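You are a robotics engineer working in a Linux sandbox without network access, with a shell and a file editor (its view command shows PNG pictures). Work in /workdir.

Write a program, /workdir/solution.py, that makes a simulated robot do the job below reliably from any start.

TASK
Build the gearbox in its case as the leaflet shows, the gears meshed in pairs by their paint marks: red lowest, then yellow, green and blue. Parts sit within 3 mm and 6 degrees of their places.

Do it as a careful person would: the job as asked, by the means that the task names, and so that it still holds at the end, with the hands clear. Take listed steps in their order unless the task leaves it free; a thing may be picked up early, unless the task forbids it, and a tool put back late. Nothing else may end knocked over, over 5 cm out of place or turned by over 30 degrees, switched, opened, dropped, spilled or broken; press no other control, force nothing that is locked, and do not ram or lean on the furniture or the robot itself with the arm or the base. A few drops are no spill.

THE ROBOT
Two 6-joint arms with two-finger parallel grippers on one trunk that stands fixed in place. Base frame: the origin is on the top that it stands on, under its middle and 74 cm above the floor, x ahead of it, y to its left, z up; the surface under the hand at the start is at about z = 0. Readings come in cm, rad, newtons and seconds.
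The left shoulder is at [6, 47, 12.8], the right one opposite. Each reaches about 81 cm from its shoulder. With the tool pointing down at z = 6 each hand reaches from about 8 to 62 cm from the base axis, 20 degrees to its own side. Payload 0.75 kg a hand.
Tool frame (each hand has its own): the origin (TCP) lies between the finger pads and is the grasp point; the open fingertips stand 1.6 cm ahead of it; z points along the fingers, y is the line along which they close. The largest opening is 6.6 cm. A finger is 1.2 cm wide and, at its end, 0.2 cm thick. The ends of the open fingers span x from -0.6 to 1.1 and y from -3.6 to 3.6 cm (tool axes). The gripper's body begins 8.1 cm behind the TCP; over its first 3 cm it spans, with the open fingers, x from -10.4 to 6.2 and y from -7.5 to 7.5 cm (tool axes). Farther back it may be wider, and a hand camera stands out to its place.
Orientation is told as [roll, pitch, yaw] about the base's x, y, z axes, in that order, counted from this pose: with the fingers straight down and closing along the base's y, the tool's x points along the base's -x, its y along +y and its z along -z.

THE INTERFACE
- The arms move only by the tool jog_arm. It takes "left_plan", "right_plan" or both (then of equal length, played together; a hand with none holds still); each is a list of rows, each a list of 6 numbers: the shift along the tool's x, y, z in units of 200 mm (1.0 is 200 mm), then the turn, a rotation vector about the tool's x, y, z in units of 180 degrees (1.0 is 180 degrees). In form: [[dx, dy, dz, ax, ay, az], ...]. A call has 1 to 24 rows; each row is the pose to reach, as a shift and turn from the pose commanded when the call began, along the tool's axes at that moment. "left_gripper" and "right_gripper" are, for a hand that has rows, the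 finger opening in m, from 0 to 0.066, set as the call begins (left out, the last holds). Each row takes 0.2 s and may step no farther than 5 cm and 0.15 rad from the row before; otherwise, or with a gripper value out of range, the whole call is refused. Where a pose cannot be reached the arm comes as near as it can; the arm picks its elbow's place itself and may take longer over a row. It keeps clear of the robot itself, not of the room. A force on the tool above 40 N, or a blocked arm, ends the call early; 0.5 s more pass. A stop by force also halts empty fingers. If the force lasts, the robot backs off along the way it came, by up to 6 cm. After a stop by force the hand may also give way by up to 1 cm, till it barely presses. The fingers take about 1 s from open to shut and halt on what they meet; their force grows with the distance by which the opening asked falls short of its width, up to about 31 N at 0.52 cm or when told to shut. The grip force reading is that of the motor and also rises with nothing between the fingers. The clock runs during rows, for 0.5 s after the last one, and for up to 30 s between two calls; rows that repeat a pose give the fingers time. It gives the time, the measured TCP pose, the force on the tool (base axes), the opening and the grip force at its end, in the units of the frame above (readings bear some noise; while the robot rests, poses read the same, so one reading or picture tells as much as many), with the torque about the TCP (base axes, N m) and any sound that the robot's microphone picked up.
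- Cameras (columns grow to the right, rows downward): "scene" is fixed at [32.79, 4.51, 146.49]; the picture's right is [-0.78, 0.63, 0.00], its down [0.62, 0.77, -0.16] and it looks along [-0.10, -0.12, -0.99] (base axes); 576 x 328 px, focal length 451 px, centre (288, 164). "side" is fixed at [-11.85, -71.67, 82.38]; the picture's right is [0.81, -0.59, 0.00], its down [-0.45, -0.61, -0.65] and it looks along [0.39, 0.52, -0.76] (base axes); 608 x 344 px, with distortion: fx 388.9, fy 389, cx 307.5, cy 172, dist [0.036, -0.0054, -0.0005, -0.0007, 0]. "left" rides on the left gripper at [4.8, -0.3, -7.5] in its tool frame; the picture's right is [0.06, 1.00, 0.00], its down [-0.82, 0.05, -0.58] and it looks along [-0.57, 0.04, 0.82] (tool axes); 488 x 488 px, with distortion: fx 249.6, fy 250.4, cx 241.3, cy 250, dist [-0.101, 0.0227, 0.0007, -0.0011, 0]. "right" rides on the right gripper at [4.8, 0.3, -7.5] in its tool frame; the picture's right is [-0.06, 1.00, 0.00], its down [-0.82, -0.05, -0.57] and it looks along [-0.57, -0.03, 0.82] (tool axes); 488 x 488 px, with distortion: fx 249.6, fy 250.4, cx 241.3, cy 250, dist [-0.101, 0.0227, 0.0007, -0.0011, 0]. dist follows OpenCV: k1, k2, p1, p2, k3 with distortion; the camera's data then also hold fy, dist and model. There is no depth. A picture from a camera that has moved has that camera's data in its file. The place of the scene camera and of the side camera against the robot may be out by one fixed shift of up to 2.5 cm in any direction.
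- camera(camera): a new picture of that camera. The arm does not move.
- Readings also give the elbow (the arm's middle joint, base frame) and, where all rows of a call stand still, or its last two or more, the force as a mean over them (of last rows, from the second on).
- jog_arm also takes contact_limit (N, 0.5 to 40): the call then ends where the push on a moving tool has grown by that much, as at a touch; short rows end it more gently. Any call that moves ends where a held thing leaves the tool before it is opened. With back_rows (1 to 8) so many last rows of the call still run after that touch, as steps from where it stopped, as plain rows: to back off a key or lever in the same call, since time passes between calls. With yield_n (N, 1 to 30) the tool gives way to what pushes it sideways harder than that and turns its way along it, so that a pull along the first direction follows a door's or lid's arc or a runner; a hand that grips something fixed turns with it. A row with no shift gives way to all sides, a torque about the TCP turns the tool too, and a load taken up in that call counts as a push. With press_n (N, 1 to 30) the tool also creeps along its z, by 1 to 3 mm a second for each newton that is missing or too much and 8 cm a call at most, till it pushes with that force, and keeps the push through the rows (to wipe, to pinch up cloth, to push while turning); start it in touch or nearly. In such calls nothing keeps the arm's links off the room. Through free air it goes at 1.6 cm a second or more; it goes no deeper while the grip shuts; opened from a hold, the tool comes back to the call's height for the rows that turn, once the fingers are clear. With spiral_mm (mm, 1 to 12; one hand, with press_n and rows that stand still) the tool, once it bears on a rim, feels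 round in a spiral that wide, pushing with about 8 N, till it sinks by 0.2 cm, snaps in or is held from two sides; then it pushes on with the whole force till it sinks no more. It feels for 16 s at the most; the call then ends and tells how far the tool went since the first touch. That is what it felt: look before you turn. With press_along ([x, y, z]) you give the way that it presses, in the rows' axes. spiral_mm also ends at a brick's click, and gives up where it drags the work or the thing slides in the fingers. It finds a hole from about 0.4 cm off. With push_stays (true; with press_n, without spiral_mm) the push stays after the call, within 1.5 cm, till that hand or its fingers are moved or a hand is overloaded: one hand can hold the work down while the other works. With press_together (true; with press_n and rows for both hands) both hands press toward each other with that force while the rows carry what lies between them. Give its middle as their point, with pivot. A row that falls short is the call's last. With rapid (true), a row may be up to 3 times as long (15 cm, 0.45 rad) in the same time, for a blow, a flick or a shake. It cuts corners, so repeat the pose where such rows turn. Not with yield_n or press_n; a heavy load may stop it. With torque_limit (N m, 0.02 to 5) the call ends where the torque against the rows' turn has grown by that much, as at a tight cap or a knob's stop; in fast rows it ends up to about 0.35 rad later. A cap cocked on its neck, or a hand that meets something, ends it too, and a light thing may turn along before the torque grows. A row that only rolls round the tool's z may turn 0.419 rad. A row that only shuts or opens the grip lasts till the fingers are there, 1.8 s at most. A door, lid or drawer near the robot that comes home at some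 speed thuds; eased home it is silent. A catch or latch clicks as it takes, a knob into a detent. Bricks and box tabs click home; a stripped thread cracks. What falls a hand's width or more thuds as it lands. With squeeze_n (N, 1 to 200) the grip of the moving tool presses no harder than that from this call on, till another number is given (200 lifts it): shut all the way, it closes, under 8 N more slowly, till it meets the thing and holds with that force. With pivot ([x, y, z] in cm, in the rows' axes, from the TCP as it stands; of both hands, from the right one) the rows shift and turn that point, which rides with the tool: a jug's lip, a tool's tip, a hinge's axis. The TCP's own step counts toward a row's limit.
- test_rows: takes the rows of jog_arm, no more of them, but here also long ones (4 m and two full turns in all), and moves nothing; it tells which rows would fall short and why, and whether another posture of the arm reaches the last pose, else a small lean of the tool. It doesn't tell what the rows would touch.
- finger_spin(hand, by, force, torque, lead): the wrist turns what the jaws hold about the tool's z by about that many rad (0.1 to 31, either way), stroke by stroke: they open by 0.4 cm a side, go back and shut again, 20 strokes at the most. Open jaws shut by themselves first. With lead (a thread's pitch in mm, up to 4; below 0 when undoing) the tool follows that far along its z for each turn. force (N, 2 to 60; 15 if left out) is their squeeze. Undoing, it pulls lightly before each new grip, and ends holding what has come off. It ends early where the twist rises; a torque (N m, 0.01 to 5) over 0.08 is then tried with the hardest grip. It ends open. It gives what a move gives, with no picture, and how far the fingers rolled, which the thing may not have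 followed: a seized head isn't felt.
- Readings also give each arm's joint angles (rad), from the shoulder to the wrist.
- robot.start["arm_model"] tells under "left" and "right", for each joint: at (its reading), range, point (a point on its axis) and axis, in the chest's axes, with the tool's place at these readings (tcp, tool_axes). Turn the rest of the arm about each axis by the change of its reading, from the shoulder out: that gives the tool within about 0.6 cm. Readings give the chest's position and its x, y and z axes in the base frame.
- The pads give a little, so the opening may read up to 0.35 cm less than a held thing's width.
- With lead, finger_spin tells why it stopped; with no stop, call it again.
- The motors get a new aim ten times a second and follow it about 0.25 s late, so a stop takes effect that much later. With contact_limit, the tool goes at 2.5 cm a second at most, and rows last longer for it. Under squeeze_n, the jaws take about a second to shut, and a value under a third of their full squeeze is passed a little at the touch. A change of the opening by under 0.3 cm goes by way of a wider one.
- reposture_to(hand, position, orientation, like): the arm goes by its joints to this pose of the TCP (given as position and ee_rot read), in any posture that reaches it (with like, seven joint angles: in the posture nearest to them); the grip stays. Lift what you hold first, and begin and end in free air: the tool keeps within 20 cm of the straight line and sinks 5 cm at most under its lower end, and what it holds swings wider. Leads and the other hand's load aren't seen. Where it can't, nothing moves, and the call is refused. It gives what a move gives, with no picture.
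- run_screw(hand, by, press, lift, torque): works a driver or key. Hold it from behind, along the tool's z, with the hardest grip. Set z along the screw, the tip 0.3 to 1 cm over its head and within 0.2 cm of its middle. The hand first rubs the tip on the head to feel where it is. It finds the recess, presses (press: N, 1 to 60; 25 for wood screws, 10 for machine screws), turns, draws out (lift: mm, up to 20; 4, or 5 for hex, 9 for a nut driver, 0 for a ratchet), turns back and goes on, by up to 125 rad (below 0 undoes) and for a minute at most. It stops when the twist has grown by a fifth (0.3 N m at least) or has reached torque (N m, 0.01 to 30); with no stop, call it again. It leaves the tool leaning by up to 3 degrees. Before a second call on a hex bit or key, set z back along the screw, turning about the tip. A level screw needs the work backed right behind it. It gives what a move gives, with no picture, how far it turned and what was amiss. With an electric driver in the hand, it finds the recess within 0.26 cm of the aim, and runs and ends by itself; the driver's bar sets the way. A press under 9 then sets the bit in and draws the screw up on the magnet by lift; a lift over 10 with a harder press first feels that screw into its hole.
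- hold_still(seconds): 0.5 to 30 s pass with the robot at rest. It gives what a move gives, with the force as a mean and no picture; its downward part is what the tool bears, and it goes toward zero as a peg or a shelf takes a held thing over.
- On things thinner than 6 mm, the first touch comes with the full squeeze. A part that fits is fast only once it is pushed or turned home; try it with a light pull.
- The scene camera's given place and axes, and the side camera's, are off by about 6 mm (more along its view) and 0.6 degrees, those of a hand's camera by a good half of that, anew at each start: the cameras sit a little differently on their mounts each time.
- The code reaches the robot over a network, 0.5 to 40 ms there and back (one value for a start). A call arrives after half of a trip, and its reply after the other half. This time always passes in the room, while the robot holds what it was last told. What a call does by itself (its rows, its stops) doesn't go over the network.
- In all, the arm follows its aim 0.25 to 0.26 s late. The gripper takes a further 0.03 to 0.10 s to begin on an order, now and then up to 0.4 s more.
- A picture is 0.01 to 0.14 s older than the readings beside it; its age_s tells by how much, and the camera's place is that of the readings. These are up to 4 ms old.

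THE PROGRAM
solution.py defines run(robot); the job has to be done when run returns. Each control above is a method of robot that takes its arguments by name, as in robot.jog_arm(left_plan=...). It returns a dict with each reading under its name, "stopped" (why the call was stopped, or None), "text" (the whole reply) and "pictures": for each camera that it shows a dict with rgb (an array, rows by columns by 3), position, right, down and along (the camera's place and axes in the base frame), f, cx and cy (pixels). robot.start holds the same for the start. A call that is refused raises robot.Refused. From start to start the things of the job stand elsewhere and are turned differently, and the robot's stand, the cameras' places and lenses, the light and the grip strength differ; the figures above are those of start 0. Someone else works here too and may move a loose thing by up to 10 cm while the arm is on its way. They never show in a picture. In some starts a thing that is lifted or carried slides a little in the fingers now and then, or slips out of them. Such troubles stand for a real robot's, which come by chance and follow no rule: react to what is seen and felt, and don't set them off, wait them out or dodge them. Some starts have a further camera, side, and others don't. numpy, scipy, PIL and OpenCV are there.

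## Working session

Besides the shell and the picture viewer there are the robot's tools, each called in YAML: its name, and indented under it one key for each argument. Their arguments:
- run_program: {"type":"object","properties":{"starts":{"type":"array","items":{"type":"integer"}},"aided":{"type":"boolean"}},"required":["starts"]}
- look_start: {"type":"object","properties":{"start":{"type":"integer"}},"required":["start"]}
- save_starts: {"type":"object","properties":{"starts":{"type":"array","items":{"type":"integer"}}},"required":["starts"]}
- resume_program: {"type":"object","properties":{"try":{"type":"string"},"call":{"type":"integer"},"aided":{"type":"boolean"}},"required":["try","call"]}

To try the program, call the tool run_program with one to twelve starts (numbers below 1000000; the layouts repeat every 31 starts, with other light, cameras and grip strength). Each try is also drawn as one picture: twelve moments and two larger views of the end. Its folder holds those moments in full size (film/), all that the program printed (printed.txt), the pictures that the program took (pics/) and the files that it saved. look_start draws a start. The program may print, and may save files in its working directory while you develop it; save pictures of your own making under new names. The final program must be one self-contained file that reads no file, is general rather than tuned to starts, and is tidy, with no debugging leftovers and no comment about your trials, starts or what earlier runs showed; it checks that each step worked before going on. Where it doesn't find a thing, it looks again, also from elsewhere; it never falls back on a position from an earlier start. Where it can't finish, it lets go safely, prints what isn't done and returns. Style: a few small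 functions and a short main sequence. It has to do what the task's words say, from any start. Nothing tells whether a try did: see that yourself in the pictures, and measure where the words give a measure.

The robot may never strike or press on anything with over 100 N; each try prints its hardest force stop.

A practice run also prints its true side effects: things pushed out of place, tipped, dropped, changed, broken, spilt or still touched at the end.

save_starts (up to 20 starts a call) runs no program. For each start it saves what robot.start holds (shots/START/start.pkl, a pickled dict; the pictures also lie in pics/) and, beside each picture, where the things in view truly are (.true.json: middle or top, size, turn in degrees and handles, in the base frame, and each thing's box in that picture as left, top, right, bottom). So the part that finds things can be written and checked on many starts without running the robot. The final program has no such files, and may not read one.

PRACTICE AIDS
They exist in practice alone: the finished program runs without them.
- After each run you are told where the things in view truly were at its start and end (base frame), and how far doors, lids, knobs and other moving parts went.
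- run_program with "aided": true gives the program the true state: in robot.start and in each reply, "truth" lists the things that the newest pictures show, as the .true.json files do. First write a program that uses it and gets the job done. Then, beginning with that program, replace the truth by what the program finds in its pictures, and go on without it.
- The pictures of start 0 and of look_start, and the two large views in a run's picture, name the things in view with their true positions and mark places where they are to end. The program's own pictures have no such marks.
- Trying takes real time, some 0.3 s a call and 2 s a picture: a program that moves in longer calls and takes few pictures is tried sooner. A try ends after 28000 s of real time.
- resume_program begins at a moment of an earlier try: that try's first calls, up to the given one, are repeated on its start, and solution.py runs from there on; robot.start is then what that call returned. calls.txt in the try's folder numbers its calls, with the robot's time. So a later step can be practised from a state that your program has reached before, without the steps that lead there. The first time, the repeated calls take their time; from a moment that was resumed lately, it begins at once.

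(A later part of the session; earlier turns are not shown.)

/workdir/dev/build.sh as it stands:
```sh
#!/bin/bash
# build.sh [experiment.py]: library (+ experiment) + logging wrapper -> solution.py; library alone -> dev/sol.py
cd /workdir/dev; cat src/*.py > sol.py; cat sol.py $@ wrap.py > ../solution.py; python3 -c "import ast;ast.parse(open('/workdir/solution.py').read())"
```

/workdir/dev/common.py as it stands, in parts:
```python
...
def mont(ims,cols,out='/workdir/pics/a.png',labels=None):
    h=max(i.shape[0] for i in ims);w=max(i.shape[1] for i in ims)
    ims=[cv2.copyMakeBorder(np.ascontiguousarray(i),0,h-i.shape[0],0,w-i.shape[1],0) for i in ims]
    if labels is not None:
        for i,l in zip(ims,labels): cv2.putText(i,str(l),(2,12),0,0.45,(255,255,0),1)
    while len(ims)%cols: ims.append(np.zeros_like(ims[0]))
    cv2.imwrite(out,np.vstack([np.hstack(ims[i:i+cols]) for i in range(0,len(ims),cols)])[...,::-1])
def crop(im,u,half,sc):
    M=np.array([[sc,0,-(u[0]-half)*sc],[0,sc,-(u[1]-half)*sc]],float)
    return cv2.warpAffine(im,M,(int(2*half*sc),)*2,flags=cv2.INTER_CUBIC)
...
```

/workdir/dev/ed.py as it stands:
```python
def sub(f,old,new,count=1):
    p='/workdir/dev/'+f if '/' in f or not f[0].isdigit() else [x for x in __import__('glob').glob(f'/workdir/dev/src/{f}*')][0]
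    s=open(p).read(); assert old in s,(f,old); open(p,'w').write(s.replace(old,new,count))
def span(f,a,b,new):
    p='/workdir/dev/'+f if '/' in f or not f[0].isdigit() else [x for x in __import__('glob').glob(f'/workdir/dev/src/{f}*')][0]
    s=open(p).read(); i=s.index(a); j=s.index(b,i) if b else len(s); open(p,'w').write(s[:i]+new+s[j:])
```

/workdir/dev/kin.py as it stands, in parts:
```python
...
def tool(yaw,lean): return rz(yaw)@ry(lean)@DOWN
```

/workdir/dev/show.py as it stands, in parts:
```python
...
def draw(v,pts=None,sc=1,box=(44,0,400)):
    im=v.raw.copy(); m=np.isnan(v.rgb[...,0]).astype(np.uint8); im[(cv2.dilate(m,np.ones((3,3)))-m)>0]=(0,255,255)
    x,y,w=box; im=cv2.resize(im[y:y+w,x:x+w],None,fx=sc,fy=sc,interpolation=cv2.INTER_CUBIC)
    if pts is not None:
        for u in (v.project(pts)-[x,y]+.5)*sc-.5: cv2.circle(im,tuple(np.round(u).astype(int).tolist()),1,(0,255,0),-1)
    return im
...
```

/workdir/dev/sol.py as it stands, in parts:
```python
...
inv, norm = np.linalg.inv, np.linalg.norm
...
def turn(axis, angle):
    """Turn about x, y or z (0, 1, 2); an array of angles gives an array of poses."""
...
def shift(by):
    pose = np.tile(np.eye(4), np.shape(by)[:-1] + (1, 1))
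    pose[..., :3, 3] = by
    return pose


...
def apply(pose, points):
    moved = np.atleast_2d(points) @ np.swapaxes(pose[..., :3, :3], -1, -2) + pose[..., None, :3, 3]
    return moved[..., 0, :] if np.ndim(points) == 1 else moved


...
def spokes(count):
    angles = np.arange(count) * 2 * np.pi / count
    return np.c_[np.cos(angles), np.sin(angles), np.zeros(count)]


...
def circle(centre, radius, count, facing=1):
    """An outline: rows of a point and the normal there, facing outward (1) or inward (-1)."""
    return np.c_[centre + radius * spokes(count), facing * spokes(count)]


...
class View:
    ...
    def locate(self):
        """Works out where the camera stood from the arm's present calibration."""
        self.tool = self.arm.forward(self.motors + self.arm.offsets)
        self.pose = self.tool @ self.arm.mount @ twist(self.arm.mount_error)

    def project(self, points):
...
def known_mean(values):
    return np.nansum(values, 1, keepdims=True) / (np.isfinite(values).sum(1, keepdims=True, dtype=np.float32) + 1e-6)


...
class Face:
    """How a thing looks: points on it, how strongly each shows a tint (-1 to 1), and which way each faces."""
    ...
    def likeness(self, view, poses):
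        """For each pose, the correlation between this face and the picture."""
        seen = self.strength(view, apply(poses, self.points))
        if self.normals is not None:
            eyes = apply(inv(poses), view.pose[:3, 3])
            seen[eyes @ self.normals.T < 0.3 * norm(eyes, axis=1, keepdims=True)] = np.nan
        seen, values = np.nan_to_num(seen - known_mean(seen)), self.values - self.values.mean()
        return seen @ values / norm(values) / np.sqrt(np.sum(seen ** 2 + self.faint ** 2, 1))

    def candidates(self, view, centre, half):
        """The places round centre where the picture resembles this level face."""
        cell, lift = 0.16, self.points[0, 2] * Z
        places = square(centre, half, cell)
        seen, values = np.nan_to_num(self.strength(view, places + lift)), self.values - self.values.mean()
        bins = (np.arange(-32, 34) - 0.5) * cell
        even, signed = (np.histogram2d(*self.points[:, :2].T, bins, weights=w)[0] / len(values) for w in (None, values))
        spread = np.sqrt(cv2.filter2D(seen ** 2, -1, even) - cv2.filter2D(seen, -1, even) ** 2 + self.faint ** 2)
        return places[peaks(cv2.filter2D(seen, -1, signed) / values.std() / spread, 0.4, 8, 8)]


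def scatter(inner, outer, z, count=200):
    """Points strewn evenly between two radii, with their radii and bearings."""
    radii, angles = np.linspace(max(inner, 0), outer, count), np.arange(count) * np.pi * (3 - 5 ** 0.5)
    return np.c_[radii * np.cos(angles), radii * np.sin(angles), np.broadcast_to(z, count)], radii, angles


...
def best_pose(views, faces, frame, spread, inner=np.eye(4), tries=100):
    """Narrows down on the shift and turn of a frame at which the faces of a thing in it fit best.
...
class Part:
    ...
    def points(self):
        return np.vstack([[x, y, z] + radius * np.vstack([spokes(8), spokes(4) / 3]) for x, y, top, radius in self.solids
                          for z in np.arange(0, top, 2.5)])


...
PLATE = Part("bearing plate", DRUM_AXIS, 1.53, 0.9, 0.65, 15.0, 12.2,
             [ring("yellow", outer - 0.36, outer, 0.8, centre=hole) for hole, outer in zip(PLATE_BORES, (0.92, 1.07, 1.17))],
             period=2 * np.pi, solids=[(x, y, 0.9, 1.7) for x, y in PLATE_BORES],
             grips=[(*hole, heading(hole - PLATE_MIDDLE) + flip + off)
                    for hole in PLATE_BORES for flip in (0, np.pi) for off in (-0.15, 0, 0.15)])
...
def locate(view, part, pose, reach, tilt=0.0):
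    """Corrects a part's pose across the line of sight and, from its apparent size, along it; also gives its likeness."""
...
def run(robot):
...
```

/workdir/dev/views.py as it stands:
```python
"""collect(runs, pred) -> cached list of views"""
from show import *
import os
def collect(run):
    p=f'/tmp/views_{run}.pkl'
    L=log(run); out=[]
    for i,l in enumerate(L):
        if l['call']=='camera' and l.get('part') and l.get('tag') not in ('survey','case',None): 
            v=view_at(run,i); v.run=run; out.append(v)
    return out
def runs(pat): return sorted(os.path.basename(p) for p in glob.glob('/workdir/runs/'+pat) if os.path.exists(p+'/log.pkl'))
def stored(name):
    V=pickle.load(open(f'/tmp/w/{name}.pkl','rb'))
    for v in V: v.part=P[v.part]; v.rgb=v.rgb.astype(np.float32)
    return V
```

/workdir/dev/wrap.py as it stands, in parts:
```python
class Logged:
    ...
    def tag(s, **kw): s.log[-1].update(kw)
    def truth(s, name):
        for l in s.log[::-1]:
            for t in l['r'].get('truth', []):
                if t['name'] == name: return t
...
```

```bash
cd /workdir/dev; python3 - <<'E'
from ed import *
span('45',"        seen, values = np.nan_to_num(seen - known_mean(seen))","    def candidates",'''        values, grain = self.values + 0 * seen, self.faint ** 2 * np.isfinite(seen).sum(1) + 1e-9
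        seen, values = np.nan_to_num(seen - known_mean(seen)), np.nan_to_num(values - known_mean(values))
        pattern = np.maximum(np.sum(values ** 2, 1), 0.4 * len(self.values) * self.values.var())
        return np.sum(seen * values, 1) / np.sqrt(pattern * (np.sum(seen ** 2, 1) + grain))

''')
sub('45','"""For each pose, the correlation between this face and the picture."""','"""For each pose, the correlation between this face and the picture; less where most of it is hidden."""')
E
./build.sh spy.py; python3 x2.py 1.62 8.75 0.2
```

```text
32 653 hov 0.82 0.97 0.97 [0.38 0.41 0.  ] [0.58 0.34 0.45] [ 0.44  0.34 -0.13] [ 0.43  0.34 -0.14] tilt 0.2 0
32 657 hov 0.81 0.96 0.96 [0.36 0.34 0.  ] [0.63 0.34 0.5 ] [ 0.47  0.34 -0.05] [ 0.45  0.34 -0.05] tilt 0.4 0
32 660 hov 0.73 0.89 0.89 [0.35 0.31 0.  ] [0.63 0.32 0.43] [0.52 0.34 0.09] [0.46 0.34 0.06] tilt 0.8 0
32 662 hov 0.71 0.85 0.85 [ 0.3   0.29 -0.01] [0.66 0.32 0.47] [0.52 0.34 0.1 ] [0.45 0.34 0.07] tilt 0.8 0
32 666 fit 0.65 0.84 0.84 [ 0.31 -0.12 -0.09] [ 0.66 -0.11  0.39] [ 0.54 -0.07  0.03] [ 0.49 -0.07  0.01] tilt 0.1 1
32 678 aft 0.63 0.88 0.89 [ 0.94 -0.15  0.51] [ 0.72 -0.08  0.45] [ 0.57 -0.05  0.04] [ 0.48 -0.05  0.  ] tilt 0.6 0
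38 541 hov 0.69 0.80 0.80 [-0.09 -0.08  0.  ] [-0.19 -0.06  0.24] [-0.22 -0.08 -0.06] [ 0.39 -0.08  0.11] tilt -10.1 0
38 545 hov 0.67 0.72 0.72 [-0.18 -0.09  0.  ] [-0.14 -0.06  0.17] [-0.18 -0.06 -0.04] [-0.13 -0.06 -0.04] tilt -0.9 0
38 548 hov 0.64 0.66 0.66 [-0.14 -0.08  0.  ] [-0.18 -0.07  0.32] [-0.21 -0.06  0.1 ] [-0.22 -0.06  0.1 ] tilt 0.1 0
38 550 hov 0.66 0.66 0.67 [-0.1   0.02 -0.02] [-0.09 -0.1   0.04] [-0.19 -0.05  0.27] [-0.54 -0.04  0.25] tilt 6.0 1
38 554 fit 0.72 0.84 0.84 [ 0.28  0.07 -0.2 ] [ 0.19 -0.01  0.12] [ 0.18  0.08 -0.02] [-0.38  0.09  0.12] tilt 9.5 0
38 566 aft 0.77 0.86 0.86 [0.41 0.04 0.32] [0.24 0.1  0.27] [ 0.24  0.15 -0.06] [ 0.12  0.15 -0.05] tilt 2.1 0
47 557 hov 0.73 0.86 0.86 [-0.83 -0.04  0.  ] [-0.43  0.18  0.71] [-0.88  0.21 -0.12] [-1.17  0.21 -0.22] tilt 3.1 0
47 560 hov 0.70 0.84 0.85 [-1.    0.21  0.  ] [-0.43  0.2   0.68] [-0.85  0.2  -0.06] [-0.99  0.2  -0.12] tilt 1.2 0
47 566 hov 0.65 0.73 0.74 [-0.99  0.19  0.  ] [-0.63  0.21  0.17] [-0.91  0.22 -0.15] [-0.75  0.22 -0.09] tilt -1.0 0
47 568 hov 0.62 0.72 0.72 [-0.81  0.22  0.04] [-0.79  0.18  0.2 ] [-1.03  0.18 -0.11] [-0.87  0.18 -0.05] tilt -0.9 1
47 571 fit 0.57 0.83 0.83 [-0.2   0.47  0.79] [-0.02  0.39  0.42] [-0.25  0.45  0.06] [-0.36  0.45  0.02] tilt -0.2 1
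47 583 fit 0.56 0.83 0.84 [-0.17  0.47  1.26] [-0.54  0.4   0.09] [-0.43  0.47 -0.01] [-0.24  0.48  0.07] tilt -0.7 1
47 595 fit 0.54 0.76 0.82 [0.21 0.53 1.11] [0.56 0.5  0.58] [0.55 0.5  0.37] [-0.12  0.51  0.11] tilt 4.9 7
47 610 fit 0.42 0.45 0.58 [0.85 0.5  0.84] [1.46 0.45 0.71] [2.59 0.63 1.31] [1.89 0.8  1.09] tilt 5.8 17
47 623 fit 0.43 0.52 0.62 [0.84 0.52 0.85] [1.6  0.47 0.75] [2.39 0.43 1.18] [1.4  0.42 0.77] tilt 6.5 18
47 635 fit 0.42 0.51 0.59 [1.02 0.49 0.73] [1.9  0.43 0.9 ] [2.98 0.54 1.35] [2.04 0.36 0.93] tilt 5.9 20
50 617 hov 0.78 0.96 0.96 [ 0.05 -0.9   0.  ] [ 0.28 -0.84  0.42] [ 0.05 -0.82 -0.28] [ 0.   -0.82 -0.32] tilt 0.5 0
50 622 hov 0.78 0.95 0.95 [ 0.04 -0.83  0.  ] [ 0.25 -0.84  0.44] [ 0.05 -0.83 -0.21] [ 0.01 -0.83 -0.22] tilt 0.5 0
50 628 hov 0.75 0.84 0.84 [ 0.01 -0.87  0.  ] [ 0.41 -0.88  0.64] [ 0.09 -0.82 -0.08] [ 0.01 -0.82 -0.11] tilt 0.9 0
50 630 hov 0.75 0.81 0.81 [-0.14 -0.75 -0.03] [ 0.46 -0.75  0.66] [ 0.11 -0.73 -0.06] [-0.06 -0.73 -0.16] tilt 1.6 0
50 633 fit 0.64 0.79 0.79 [-0.79 -0.69  0.1 ] [-0.3  -0.67  0.53] [-0.49 -0.67  0.11] [-0.78 -0.67 -0.06] tilt 2.2 0
50 644 aft 0.57 0.83 0.83 [-0.31 -0.75  0.48] [-0.32 -0.66  0.55] [-0.57 -0.63  0.03] [-0.59 -0.62  0.02] tilt 0.5 0
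```

```bash
cd /workdir/dev; cat > x3.py <<'E'
from views import *
from sol import *
V=stored('tall')
W=[v for v in V if 'shaft' in v.part.name and v.truth[v.part.name]['tilt']<3 and v.run.startswith('019') and v.tag=='hover' and v.truth[v.part.name]['foot_top_z'][0]<0.6]
d,m=map(float,sys.argv[1:3])
ims=[];lab=[]; last=None
for v in W:
    p=v.part; t=v.truth[p.name]; r=p.radius-d; z=p.height
    pts,radii,_=scatter(0.2,r+m,z,300)
    F=Face('plain',pts,np.clip(20*(r-radii),-1,1))
    pose=v.tool@v.arm.held if p.name not in v.state['places'] else v.state['places'][p.name]
    mark=apply(pose,z*Z)
    sight = inv(v.tool)[:3, :3] @ (mark - v.pose[:3, 3])
    frame = shift(mark - v.tool[:3, 3]) @ v.tool @ turn(1, np.arctan2(sight[0], sight[2]))
    s1,p1=best_pose([v],[F],frame,[0.8,0.8,0.8,0,0,0],inv(frame)@pose,tries=200)
    if (v.run,p)!=last: print(); print(v.run[-2:],p.name[:3],'lean %.1f'%-np.arcsin(v.tool[2,0]),end=' | ')
    last=v.run,p
    print('%.2f %+.2f'%(s1,p1[2,3]-t['foot_top_z'][0]),end=' | ')
    u=v.project(apply(p1,z*Z)); im=crop(v.raw,u,36,2)
    for w in (v.project(apply(p1,r*spokes(12)+z*Z))-u+36)*2: cv2.circle(im,tuple(np.round(w).astype(int).tolist()),1,(0,255,0),-1)
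    ims.append(im); lab.append(f'{v.run[9:]} {v.i}')
mont(ims[:60],12,labels=lab)
E
python3 x3.py 0.1 0.2
```

```text
31 out lean 0.0 | 0.83 +0.07 | 0.77 -0.07 | 0.82 -0.28 | 0.78 -0.23 | 
31 inp lean 0.4 | 0.90 -0.05 | 0.89 +0.02 | 0.84 -0.13 | 0.87 -0.00 | 
32 out lean 0.3 | 0.86 -0.36 | 0.84 -0.24 | 0.84 -0.15 | 0.84 -0.26 | 
32 inp lean 0.1 | 0.87 +0.23 | 0.88 -0.06 | 0.79 +0.14 | 0.85 -0.36 | 
33 out lean 0.2 | 0.87 -0.60 | 0.89 -0.67 | 0.89 -0.26 | 0.89 -0.26 | 
34 out lean 0.6 | 0.74 +0.11 | 0.74 -0.15 | 0.88 -0.04 | 0.86 -0.09 | 
34 inp lean 0.1 | 0.89 -0.02 | 0.89 -0.04 | 0.73 -0.28 | 0.78 -0.20 | 
35 out lean -0.0 | 0.81 +0.01 | 0.80 -0.29 | 0.87 -0.22 | 0.78 -0.09 | 
35 inp lean 0.3 | 0.88 -0.45 | 0.88 -0.38 | 0.83 -0.26 | 0.84 -0.25 | 0.63 -0.53 | 0.59 -0.73 | 0.58 +0.66 | 
37 out lean 0.3 | 0.88 -0.53 | 0.89 -0.43 | 0.88 -0.32 | 0.88 -0.25 | 
37 inp lean 0.1 | 0.87 +0.11 | 0.88 -0.31 | 0.84 -0.19 | 0.86 -0.29 | 0.50 +0.09 | 0.55 -0.70 | 0.57 +0.22 | 0.46 +0.92 | 0.46 -0.65 | 0.53 +1.17 | 
38 out lean 0.3 | 0.86 -0.55 | 0.87 -0.58 | 0.87 -0.49 | 0.87 -0.48 | 
38 inp lean 0.1 | 0.87 +0.47 | 0.88 -0.11 | 0.80 -0.24 | 0.77 +0.21 | 
39 out lean 0.3 | 0.86 -0.51 | 0.88 -0.66 | 0.86 -0.39 | 0.87 -0.54 | 0.60 +0.33 | 0.52 -0.14 | 0.54 -0.56 | 0.54 -0.24 | 0.43 +0.48 | 
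47 out lean 0.3 | 0.82 -0.75 | 0.85 -0.54 | 0.86 -0.43 | 0.86 -0.46 | 
47 inp lean 0.3 | 0.91 -0.51 | 0.89 -0.52 | 0.87 -0.28 | 0.89 -0.29 | 
50 out lean 0.1 | 0.81 -0.28 | 0.79 -0.54 | 0.85 -0.24 | 0.86 -0.27 | 
50 inp lean 0.1 | 0.86 +0.34 | 0.77 +0.13 | 0.82 -0.48 | 0.82 -0.25 | 
61 out lean 0.0 | 0.84 -0.56 | 0.82 -0.21 | 0.86 -0.46 | 0.79 -0.47 | 
61 inp lean 0.1 | 0.88 -0.48 | 0.84 -0.07 | 0.76 -0.24 | 0.79 -0.17 | 
```

View /workdir/pics/a.png

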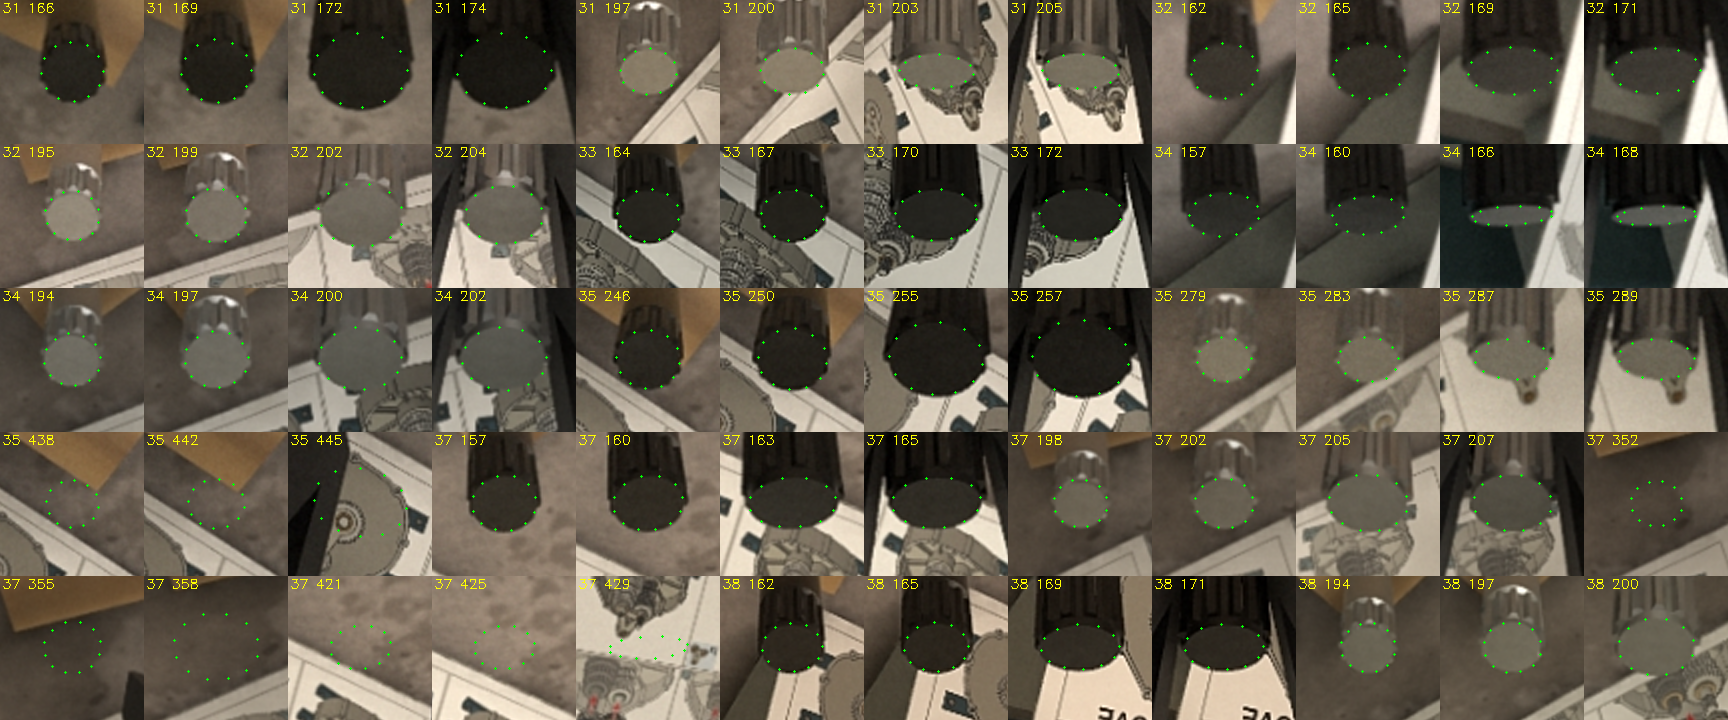

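```bash
cd /workdir/dev; cat > x4.py <<'E'
from views import *
from sol import *
V=stored('wp')
ims=[];lab=[]
for v in V:
    p=v.part; t=v.truth[p.name]
    if sys.argv[1] not in p.name: continue
    pose=v.tool@v.arm.held if p.name not in v.state['places'] else v.state['places'][p.name]
    s1,p1=locate(v,p,pose,0.6); s2,p2=locate(v,p,p1,0.15,0.3)
    R_=v.tool[:3,:3]; hx=R_[:,0]*[1,1,0]; hx/=norm(hx)
    print(v.run[-2:],v.i,p.name[:5],v.tag[:3],'lean %.1f'%-np.arcsin(v.tool[2,0]),'%.3f %.3f'%(s1,s2),np.round([f.likeness(v,p1[None])[0] for f in p.faces],2),'z %+.2f %+.2f'%(p1[2,3]+p.height/2-t['centre'][2],p2[2,3]+p.height/2-t['centre'][2]),'tilt %.1f %.1f'%(np.degrees(p1[:3,2]@hx),np.degrees(p2[:3,2]@hx)),t['tilt'])
    if v.tag!='hover' or p.name not in v.state['places']:
        pts=np.vstack([f.points[np.abs(f.values)<0.4] for f in p.faces])
        ims.append(draw(v,apply(p1,pts),sc=1,box=(94,60,300)) if p is PLATE else draw(v,apply(p1,pts),sc=1.6,box=(164,150,160))); lab.append(f'{v.run[9:]} {v.i}')
mont(ims[:24],6 if p is not PLATE else 5,labels=lab)
E
python3 x4.py washer;python3 x4.py plate
```

```text
32 496 small hov lean 0.0 0.958 0.959 [0.96] z -0.09 -0.09 tilt 0.0 0.1 0
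32 500 small hov lean 0.0 0.963 0.963 [0.96] z -0.04 -0.11 tilt -0.0 1.5 0
32 503 small hov lean 0.0 0.962 0.963 [0.96] z -0.05 -0.09 tilt -0.0 1.3 0
32 505 small hov lean 0.0 0.957 0.958 [0.96] z +0.02 +0.40 tilt -0.0 -5.3 0
32 508 small fit lean -0.0 0.936 0.937 [0.94] z +0.03 -0.04 tilt -0.3 1.4 1
32 540 small fit lean -0.2 0.920 0.933 [0.92] z -0.51 +0.05 tilt 0.6 -10.8 10
32 556 small fit lean -0.2 0.916 0.931 [0.92] z -0.50 +0.13 tilt 0.4 -12.1 10
32 592 small fit lean -0.2 0.921 0.930 [0.92] z -0.19 +0.16 tilt 1.3 -9.5 5
32 620 small aft lean -0.2 0.500 0.502 [0.5] z +0.19 +0.15 tilt 1.0 -11.6 0
32 625 large hov lean -0.3 0.948 0.948 [0.95] z +0.04 +0.05 tilt -0.0 -1.7 0
32 629 large hov lean -0.3 0.923 0.923 [0.92] z +0.03 +0.05 tilt 0.0 -1.0 0
32 632 large hov lean -0.3 0.918 0.918 [0.92] z +0.07 +0.13 tilt 0.0 -2.9 0
32 634 large hov lean -0.3 0.844 0.850 [0.84] z +0.10 +0.36 tilt 0.0 -8.4 0
32 637 large fit lean -0.3 0.873 0.879 [0.87] z +0.02 +0.26 tilt 0.9 -7.5 1
32 648 large aft lean -0.3 0.665 0.667 [0.66] z +0.38 +0.55 tilt -0.3 -8.0 0
38 479 small hov lean 0.1 0.964 0.964 [0.96] z +0.12 -0.02 tilt -0.0 2.5 0
38 483 small hov lean 0.1 0.970 0.970 [0.97] z +0.08 +0.04 tilt 0.0 0.7 0
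38 486 small hov lean 0.1 0.969 0.970 [0.97] z +0.10 +0.04 tilt 0.0 1.1 0
38 488 small hov lean 0.1 0.961 0.962 [0.96] z +0.14 +0.18 tilt 0.1 -0.7 1
38 491 small fit lean 0.1 0.944 0.944 [0.94] z +0.09 +0.13 tilt 0.0 -0.8 1
38 506 small aft lean 0.1 0.660 0.662 [0.66] z +0.23 +0.23 tilt 0.3 -2.1 0
38 511 large hov lean -0.3 0.949 0.949 [0.95] z -0.17 -0.18 tilt 0.0 -1.0 0
38 515 large hov lean -0.3 0.940 0.940 [0.94] z -0.20 -0.21 tilt 0.0 -1.3 0
38 518 large hov lean -0.3 0.935 0.935 [0.94] z -0.21 -0.22 tilt 0.0 0.2 0
38 520 large hov lean -0.3 0.920 0.924 [0.92] z -0.10 +0.16 tilt 0.0 -7.9 0
38 523 large fit lean -0.3 0.890 0.892 [0.89] z +0.02 +0.19 tilt 0.5 -5.8 1
38 536 large aft lean -0.3 0.678 0.678 [0.68] z +0.30 +0.30 tilt -0.7 1.2 0
47 498 small hov lean 0.3 0.975 0.975 [0.97] z -0.03 -0.06 tilt 0.0 0.9 0
47 502 small hov lean 0.3 0.965 0.965 [0.96] z +0.01 -0.02 tilt 0.0 0.6 0
47 505 small hov lean 0.3 0.964 0.964 [0.96] z +0.04 +0.04 tilt -0.0 0.1 0
47 507 small hov lean 0.3 0.956 0.959 [0.96] z +0.05 +0.29 tilt 0.1 -2.6 0
47 510 small fit lean 0.3 0.951 0.952 [0.95] z -0.04 -0.19 tilt -0.0 2.0 0
47 523 small aft lean 0.3 0.684 0.684 [0.68] z +0.15 +0.22 tilt 0.3 -0.8 0
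47 528 large hov lean 0.3 0.967 0.967 [0.97] z -0.07 -0.10 tilt -0.0 0.4 0
47 532 large hov lean 0.3 0.961 0.962 [0.96] z -0.12 -0.10 tilt -0.0 0.1 0
47 537 large hov lean 0.3 0.960 0.960 [0.96] z -0.09 -0.11 tilt -0.0 0.4 0
47 539 large hov lean 0.3 0.952 0.953 [0.95] z -0.03 +0.04 tilt 0.0 -1.1 1
47 542 large fit lean 0.3 0.834 0.836 [0.83] z -0.09 -0.17 tilt 0.0 1.1 1
47 552 large aft lean 0.3 0.669 0.671 [0.67] z +0.27 +0.21 tilt 0.4 1.8 0
50 519 small hov lean 0.1 0.963 0.964 [0.96] z -0.22 -0.36 tilt 0.0 2.7 0
50 523 small hov lean 0.1 0.964 0.966 [0.96] z -0.12 -0.22 tilt 0.0 2.4 0
50 527 small hov lean 0.1 0.966 0.967 [0.97] z -0.04 -0.15 tilt 0.0 1.8 0
50 529 small hov lean 0.1 0.962 0.962 [0.96] z +0.04 +0.08 tilt 0.0 -0.3 0
50 532 small fit lean 0.1 0.947 0.947 [0.95] z +0.12 -0.04 tilt 0.1 2.3 0
50 548 small aft lean 0.1 0.665 0.666 [0.67] z +0.23 +0.21 tilt 0.5 1.2 0
50 553 large hov lean 0.1 0.961 0.961 [0.96] z +0.06 +0.03 tilt -0.0 0.1 0
50 557 large hov lean 0.1 0.963 0.963 [0.96] z +0.06 +0.05 tilt -0.0 0.0 0
50 561 large hov lean 0.1 0.962 0.962 [0.96] z +0.07 +0.07 tilt -0.0 -0.1 0
50 563 large hov lean 0.1 0.954 0.954 [0.95] z +0.06 +0.14 tilt -0.0 -0.9 0
50 566 large fit lean 0.1 0.797 0.798 [0.8] z +0.25 +0.33 tilt -0.5 -2.0 1
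50 582 large fit lean 0.1 0.311 0.727 [0.31] z -0.82 -1.16 tilt 0.7 -22.9 29
50 598 large fit lean 0.5 0.543 0.893 [0.54] z -0.30 +0.04 tilt 0.4 9.1 9
50 612 large aft lean 0.2 0.660 0.660 [0.66] z +0.18 +0.19 tilt 0.8 0.7 0
32 683 beari hov lean 0.4 0.464 0.476 [0.09 0.89 0.42] z -0.27 -0.46 tilt -0.0 1.6 0
32 686 beari hov lean 0.4 0.689 0.701 [0.67 0.88 0.52] z +0.10 +0.07 tilt -0.0 0.7 0
32 690 beari hov lean 0.4 0.803 0.803 [0.78 0.87 0.76] z +0.12 +0.13 tilt -0.0 -0.0 0
32 692 beari hov lean 0.4 0.672 0.681 [0.77 0.56 0.69] z +0.11 +0.08 tilt 0.0 0.6 0
32 696 beari fit lean 0.4 0.666 0.658 [0.68 0.55 0.77] z +0.02 +0.09 tilt -2.5 -2.6 3
32 708 beari aft lean 0.4 0.553 0.599 [0.5  0.6  0.55] z +0.03 +0.08 tilt 0.5 -1.5 2
38 571 beari hov lean 0.4 0.545 0.545 [-0.    0.76  0.87] z -0.21 -0.18 tilt 0.0 -0.4 0
38 575 beari hov lean 0.4 0.610 0.612 [0.48 0.55 0.8 ] z -0.23 -0.24 tilt 0.0 0.4 0
38 581 beari hov lean 0.4 0.472 0.483 [0.2  0.47 0.75] z -0.24 -0.27 tilt 0.0 0.6 0
38 583 beari hov lean 0.4 0.426 0.427 [0.   0.5  0.78] z -0.21 -0.16 tilt 0.1 -0.4 0
38 660 beari hov lean 0.4 0.827 0.830 [0.72 0.85 0.91] z +0.16 +0.12 tilt -0.0 0.8 0
38 663 beari hov lean 0.4 0.738 0.743 [0.51 0.82 0.88] z +0.17 +0.09 tilt -0.0 1.3 0
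38 666 beari hov lean 0.4 0.676 0.685 [0.33 0.82 0.88] z +0.16 -0.02 tilt -0.0 2.3 0
38 668 beari hov lean 0.4 0.561 0.561 [0.   0.81 0.87] z +0.14 +0.16 tilt 0.2 -0.1 0
38 672 beari fit lean 0.4 0.538 0.538 [0.   0.82 0.8 ] z +0.07 +0.07 tilt -1.5 -1.6 1
38 687 beari aft lean 0.4 0.434 0.452 [0.06 0.6  0.65] z +0.27 +0.26 tilt 0.9 0.3 2
50 650 beari hov lean 0.1 0.811 0.820 [0.69 0.89 0.86] z +0.09 +0.00 tilt -0.0 1.5 0
50 654 beari hov lean 0.1 0.759 0.759 [0.54 0.86 0.87] z +0.11 +0.11 tilt -0.0 0.3 0
50 660 beari hov lean 0.1 0.612 0.620 [0.18 0.82 0.83] z +0.09 +0.06 tilt 0.0 1.3 0
50 662 beari hov lean 0.1 0.564 0.564 [0.   0.86 0.83] z +0.21 +0.21 tilt 0.1 0.0 0
50 666 beari fit lean 0.1 0.533 0.532 [0.   0.84 0.76] z +0.04 +0.08 tilt -0.8 -1.4 1
50 682 beari aft lean 0.1 0.476 0.471 [0.27 0.57 0.59] z +0.08 +0.02 tilt 0.8 -0.1 2
```

View /workdir/pics/a.png

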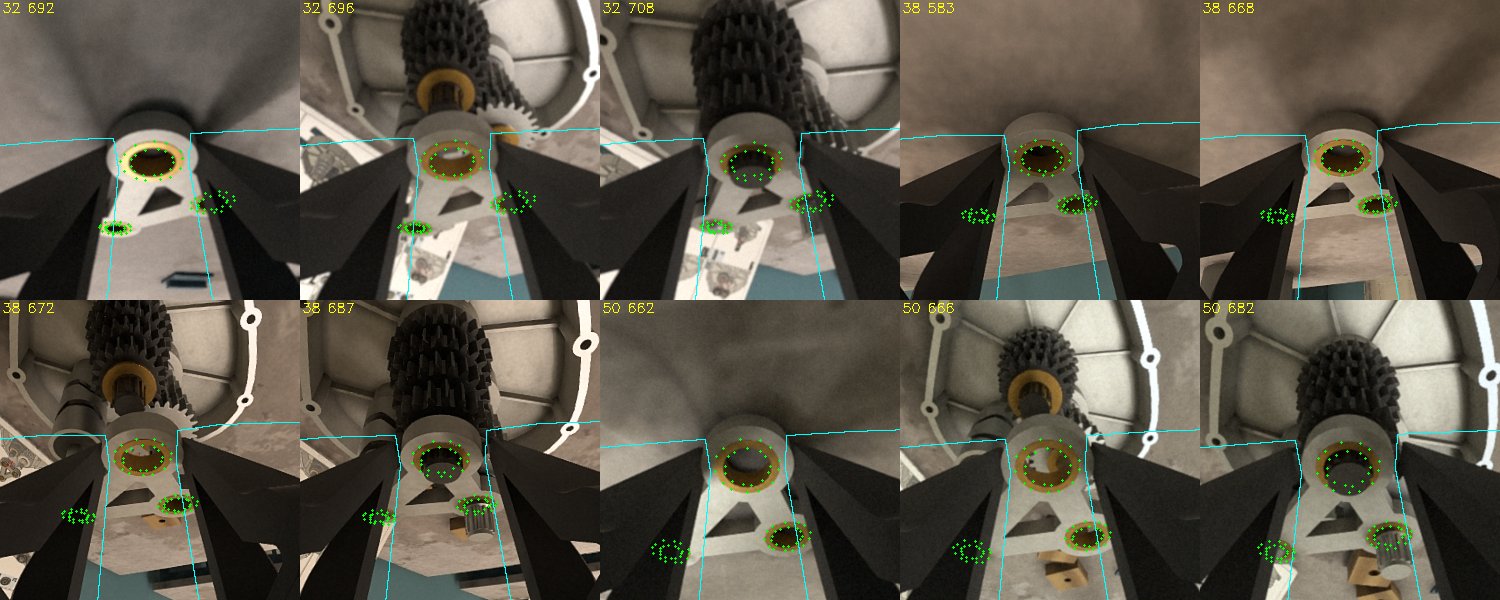

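```bash
cd /workdir/dev; sed -n 1,40p ../runs/019_start45/out.txt | cut -c1-170; python3 det.py 019_start45 112 128 | cut -c1-160; grep -h "sink" ../runs/019_start50/out.txt | cut -c1-170
```

```text
[39 67s] case [37.42 -9.79]
[99 129s] leaflet 0.53
[99 129s] stock; off: []
[99 129s] ===== small ball bearing T[57.9, 25.5, 0.6] tilt 0 z[0.0, 1.1]
[99 129s] plan left lean -0.4 roll -0.5 cost 0.6 home
      see hover 0.96 [ 0.03 -0.03 -0.01]
[105 169s]   settle 1 [-0.05 -0.17  0.16] T[57.9, 25.5, 0.6] tilt 0 z[0.0, 1.1]
      see hover 0.91 [ 0.    0.03 -0.03]
[108 172s]   settle 1 [-0.01 -0.04  0.01] T[57.9, 25.5, 0.6] tilt 0 z[0.0, 1.1]
      see hover 0.88 [-0.01 -0.02 -0.  ]
[110 173s]   closed 3.38 T[57.9, 25.5, 0.6] tilt 0 z[0.0, 1.1]
      see hover 0.86 [ 0.03 -0.03  0.01]
      see hover 0.86 [ 0.    0.   -0.06  0.01]
      see fit 0.91 [ 0.    0.   -0.06]
      see fit 0.91 [ 0.    0.    0.12 -0.02]
[119 189s]   settle 3 [-0.    0.06 -0.09] T[37.1, -7.8, 6.2] tilt 0 z[5.6, 6.8]
[129 209s]   sink [1.41 1.37 1.06 0.94 0.57 0.6  0.57 0.57 0.48] T[37.0, -7.8, 5.1] tilt 1 z[4.5, 5.7]
      see fit 0.91 [ 0.01  0.   -0.07]
      see fit 0.92 [ 0.   -0.    0.07 -0.02]
[136 219s]   settle 4 [ 0.01  0.06 -0.2 ] T[37.1, -7.8, 6.0] tilt 1 z[5.4, 6.6]
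[146 239s]   sink [1.21 1.19 0.64 0.64 0.49 0.45 0.43 0.45 0.37] T[37.1, -7.9, 5.0] tilt 9 z[4.1, 6.0]
      see fit 0.76 [-0.18 -0.   -1.05]
      see fit 0.96 [ 0.03  0.01  0.76 -0.19]
[149 243s]   closed 3.38 T[37.0, -7.8, 5.0] tilt 11 z[4.0, 6.0]
      see fit 0.76 [ 0.09  0.02 -0.9 ]
      see fit 0.93 [ 0.03  0.    0.88 -0.19]
[156 253s]   settle 4 [-0.38  0.61 -1.11] T[36.9, -7.2, 5.3] tilt 0 z[4.7, 5.8]
[160 260s]   sink [0.24 0.24 0.24] T[37.1, -7.8, 5.1] tilt 5 z[4.3, 5.9]
      see fit 0.85 [-0.14 -0.05 -0.79]
      see fit 0.94 [ 0.02  0.01  0.49 -0.18]
[163 262s]   closed 3.42 T[37.1, -7.8, 5.0] tilt 12 z[4.0, 6.0]
      see fit 0.79 [ 0.05  0.   -0.92]
      see fit 0.94 [ 0.05 -0.02  0.8  -0.29]
The small ball bearing: the left arm was stopped (stopped in row 5 (left hand): the held thing left the tool; the commanded pose is now the measured one).
The small ball bearing: the left arm was stopped (stopped in row 4 (left hand): the force on the tool passed its limit at 47 N (the readings are from after the stop); the
The small ball bearing: the left arm was stopped (stopped in row 4 (left hand): the force on the tool passed its limit at 42 N (the readings are from after the stop); the
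112 5 rel [ 3.67 39.06 -1.67] aim [ 4.74 39.27  0.74] lag [  2 -26 -26   4  -1   0] F [-1  0 -5] [57.4, 25.8, 2.9] 1   [-0.445  0.573  1.396  0.209  0.858 -0.52
113 24 rel [-0.97  0.14  8.55] aim [-0.72  0.27  8.99] lag [ 0 -3 -4  6 -9 -8] F [1 0 3] [36.7, -6.9, 13.2] 1   
114 3 rel [0.08 0.14 4.11] aim [0.31 0.29 4.6 ] lag [  2  -9   5   2 -15  -6] F [-3  0  1] [37.2, -7.8, 8.7] 1   
115 camera fit
116 2 rel [0.05 0.09 2.26] aim [0.38 0.28 2.83] lag [ 2 -4 -7  3 -7 -4] F [ 2 -1  2] [37.1, -7.8, 6.9] 1   
117 8 rel [-0.05  0.05  1.18] aim [0.39 0.28 2.53] lag [  3 -14 -11   2  -4   0] F [ 9 -2  1] [37.1, -7.7, 5.8] 0   
118 8 rel [-0.02 -0.01  1.43] aim [0.47 0.24 2.99] lag [  3 -16 -14   5  -3  -2] F [ 6  0 -1] [37.0, -7.8, 6.1] 0   
119 8 rel [-0.01  0.04  1.54] aim [0.53 0.27 3.19] lag [  2 -19 -10   5 -10  -3] F [7 0 1] [37.1, -7.8, 6.2] 0   
120 8 rel [0.08 0.06 1.37] aim [0.56 0.25 2.64] lag [  1 -14  -8   7 -10  -2] F [4 0 0] [37.1, -7.8, 6.0] 0   
121 8 rel [0.09 0.06 1.34] aim [0.54 0.22 2.47] lag [  1 -13  -5   6 -11  -4] F [8 0 1] [37.1, -7.8, 6.0] 0   
122 8 rel [0.01 0.41 1.03] aim [0.51 0.19 2.33] lag [ -3 -13 -11   1  -6  -8] F [-5  1 -1] [37.4, -7.6, 5.7] 0   
123 8 rel [ 0.08 -0.07  0.91] aim [ 0.55 -0.02  2.12] lag [  0 -14  -7   2 -10  -3] F [ 7 -1  1] [37.0, -7.9, 5.5] 0   
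124 8 rel [-0.08  0.06  0.53] aim [0.52 0.03 1.9 ] lag [ -2 -11 -16   6  -6 -10] F [-9  0 -2] [37.0, -7.7, 5.2] 0   
125 8 rel [ 0.17 -0.03  0.57] aim [0.6  0.   1.63] lag [  0 -14  -2   3 -13  -5] F [6 0 3] [37.1, -8.0, 5.2] 0   
126 8 rel [0.08 0.12 0.53] aim [0.52 0.03 1.56] lag [ -3  -6 -18   4   3  -6] F [-1  0  0] [37.1, -7.8, 5.2] 2   
127 8 rel [-0.11  0.06  0.54] aim [ 0.5  -0.03  1.42] lag [ -4  -1 -21   8  -4  -8] F [-13  -1  -1] [37.0, -7.7, 5.2] 1   
128 8 rel [-0.01  0.02  0.44] aim [ 0.6  -0.06  1.33] lag [ -3   3 -30   5   6  -8] F [-13  -1  -1] [37.0, -7.8, 5.1] 1   
[129 210s]   sink [1.46 1.39 1.21 0.97 0.83 0.45 0.37 0.17 0.18 0.18] T[32.0, 2.2, 4.8] tilt 1 z[4.3, 5.4]
[162 264s]   sink [1.3  0.85 0.64 0.54 0.38 0.37 0.28] T[32.0, -2.2, 4.9] tilt 6 z[4.1, 5.7]
[196 315s]   sink [3.61 3.43 3.42 3.38 2.98 2.84 2.6  1.54 0.73 0.06] T[32.0, -2.2, 7.8] tilt 0 z[1.8, 13.8]
[227 362s]   sink [4.05 3.21 1.67 0.3  0.1  0.1 ] T[32.0, 2.1, 8.4] tilt 1 z[1.8, 15.0]
[265 424s]   sink [10.41  9.95  9.53  9.23  8.52  7.67  6.88  6.01  5.3   4.44  3.83  2.95  2.26  1.6   0.94  0.21  0.03] T[32.0, 2.2, 6.1] tilt 1 z[5.2, 7.0]
[305 494s]   sink [9.14 8.63 7.87 7.07 6.2  5.41 4.6  3.74 3.04 2.34 1.55 0.97 0.87 0.75 0.05] T[32.0, -2.3, 6.2] tilt 1 z[5.2, 7.1]
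[342 556s]   sink [7.16 6.76 6.42 5.99 5.3  4.53 4.09 3.56 2.87 2.37 1.75 1.22 0.65 0.06] T[31.9, -2.3, 7.8] tilt 1 z[7.0, 8.7]
[379 620s]   sink [ 8.43  7.63  6.65  5.64  4.57  3.57  2.56  1.75  0.99  0.17 -0.02] T[31.9, 2.3, 7.8] tilt 0 z[6.9, 8.6]
[412 673s]   sink [7.37 6.65 5.82 4.68 3.61 2.86 1.99 1.24 0.55 0.02] T[31.9, 2.4, 9.5] tilt 1 z[8.6, 10.3]
[447 732s]   sink [5.72 4.82 3.42 2.12 1.1  0.84 0.82 0.53 0.09 0.06] T[32.0, -2.3, 9.5] tilt 1 z[8.6, 10.3]
[481 786s]   sink [4.14 3.52 3.5  3.02 2.26 1.27 0.24 0.01] T[31.9, -2.2, 11.2] tilt 0 z[10.3, 12.0]
[513 839s]   sink [4.99 4.61 4.03 2.92 1.43 0.18 0.18] T[32.0, 2.2, 11.2] tilt 0 z[10.3, 12.0]
[546 890s]   sink [3.63 3.38 2.93 2.4  1.45 0.58 0.19 0.19 0.19] T[31.9, 2.4, 12.2] tilt 1 z[12.0, 12.3]
[580 945s]   sink [2.05 2.01 1.91 1.41 1.34 1.37 1.36 1.32] T[32.1, -1.9, 13.3] tilt 29 z[12.4, 14.3]
[596 974s]   sink [2.59 2.48 1.71 1.69 1.16 0.97 0.89 0.88 0.88 0.87] T[32.0, -3.4, 13.8] tilt 10 z[13.4, 14.2]
[610 998s]   sink [ 2.51  1.89  1.47  1.42  1.41  1.31  0.71 -0.2 ] T[32.0, -2.5, 12.4] tilt 3 z[12.2, 12.6]
[642 1049s]   sink [ 1.5   1.16  1.04  0.41 -0.05] T[37.3, 0.9, 8.6] tilt 4 z[3.4, 13.8]
[680 1115s]   sink [3.34 2.54 1.83 1.47 0.75 0.22 0.24 0.22] T[34.7, 0.0, 12.6] tilt 0 z[12.2, 13.1]
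```

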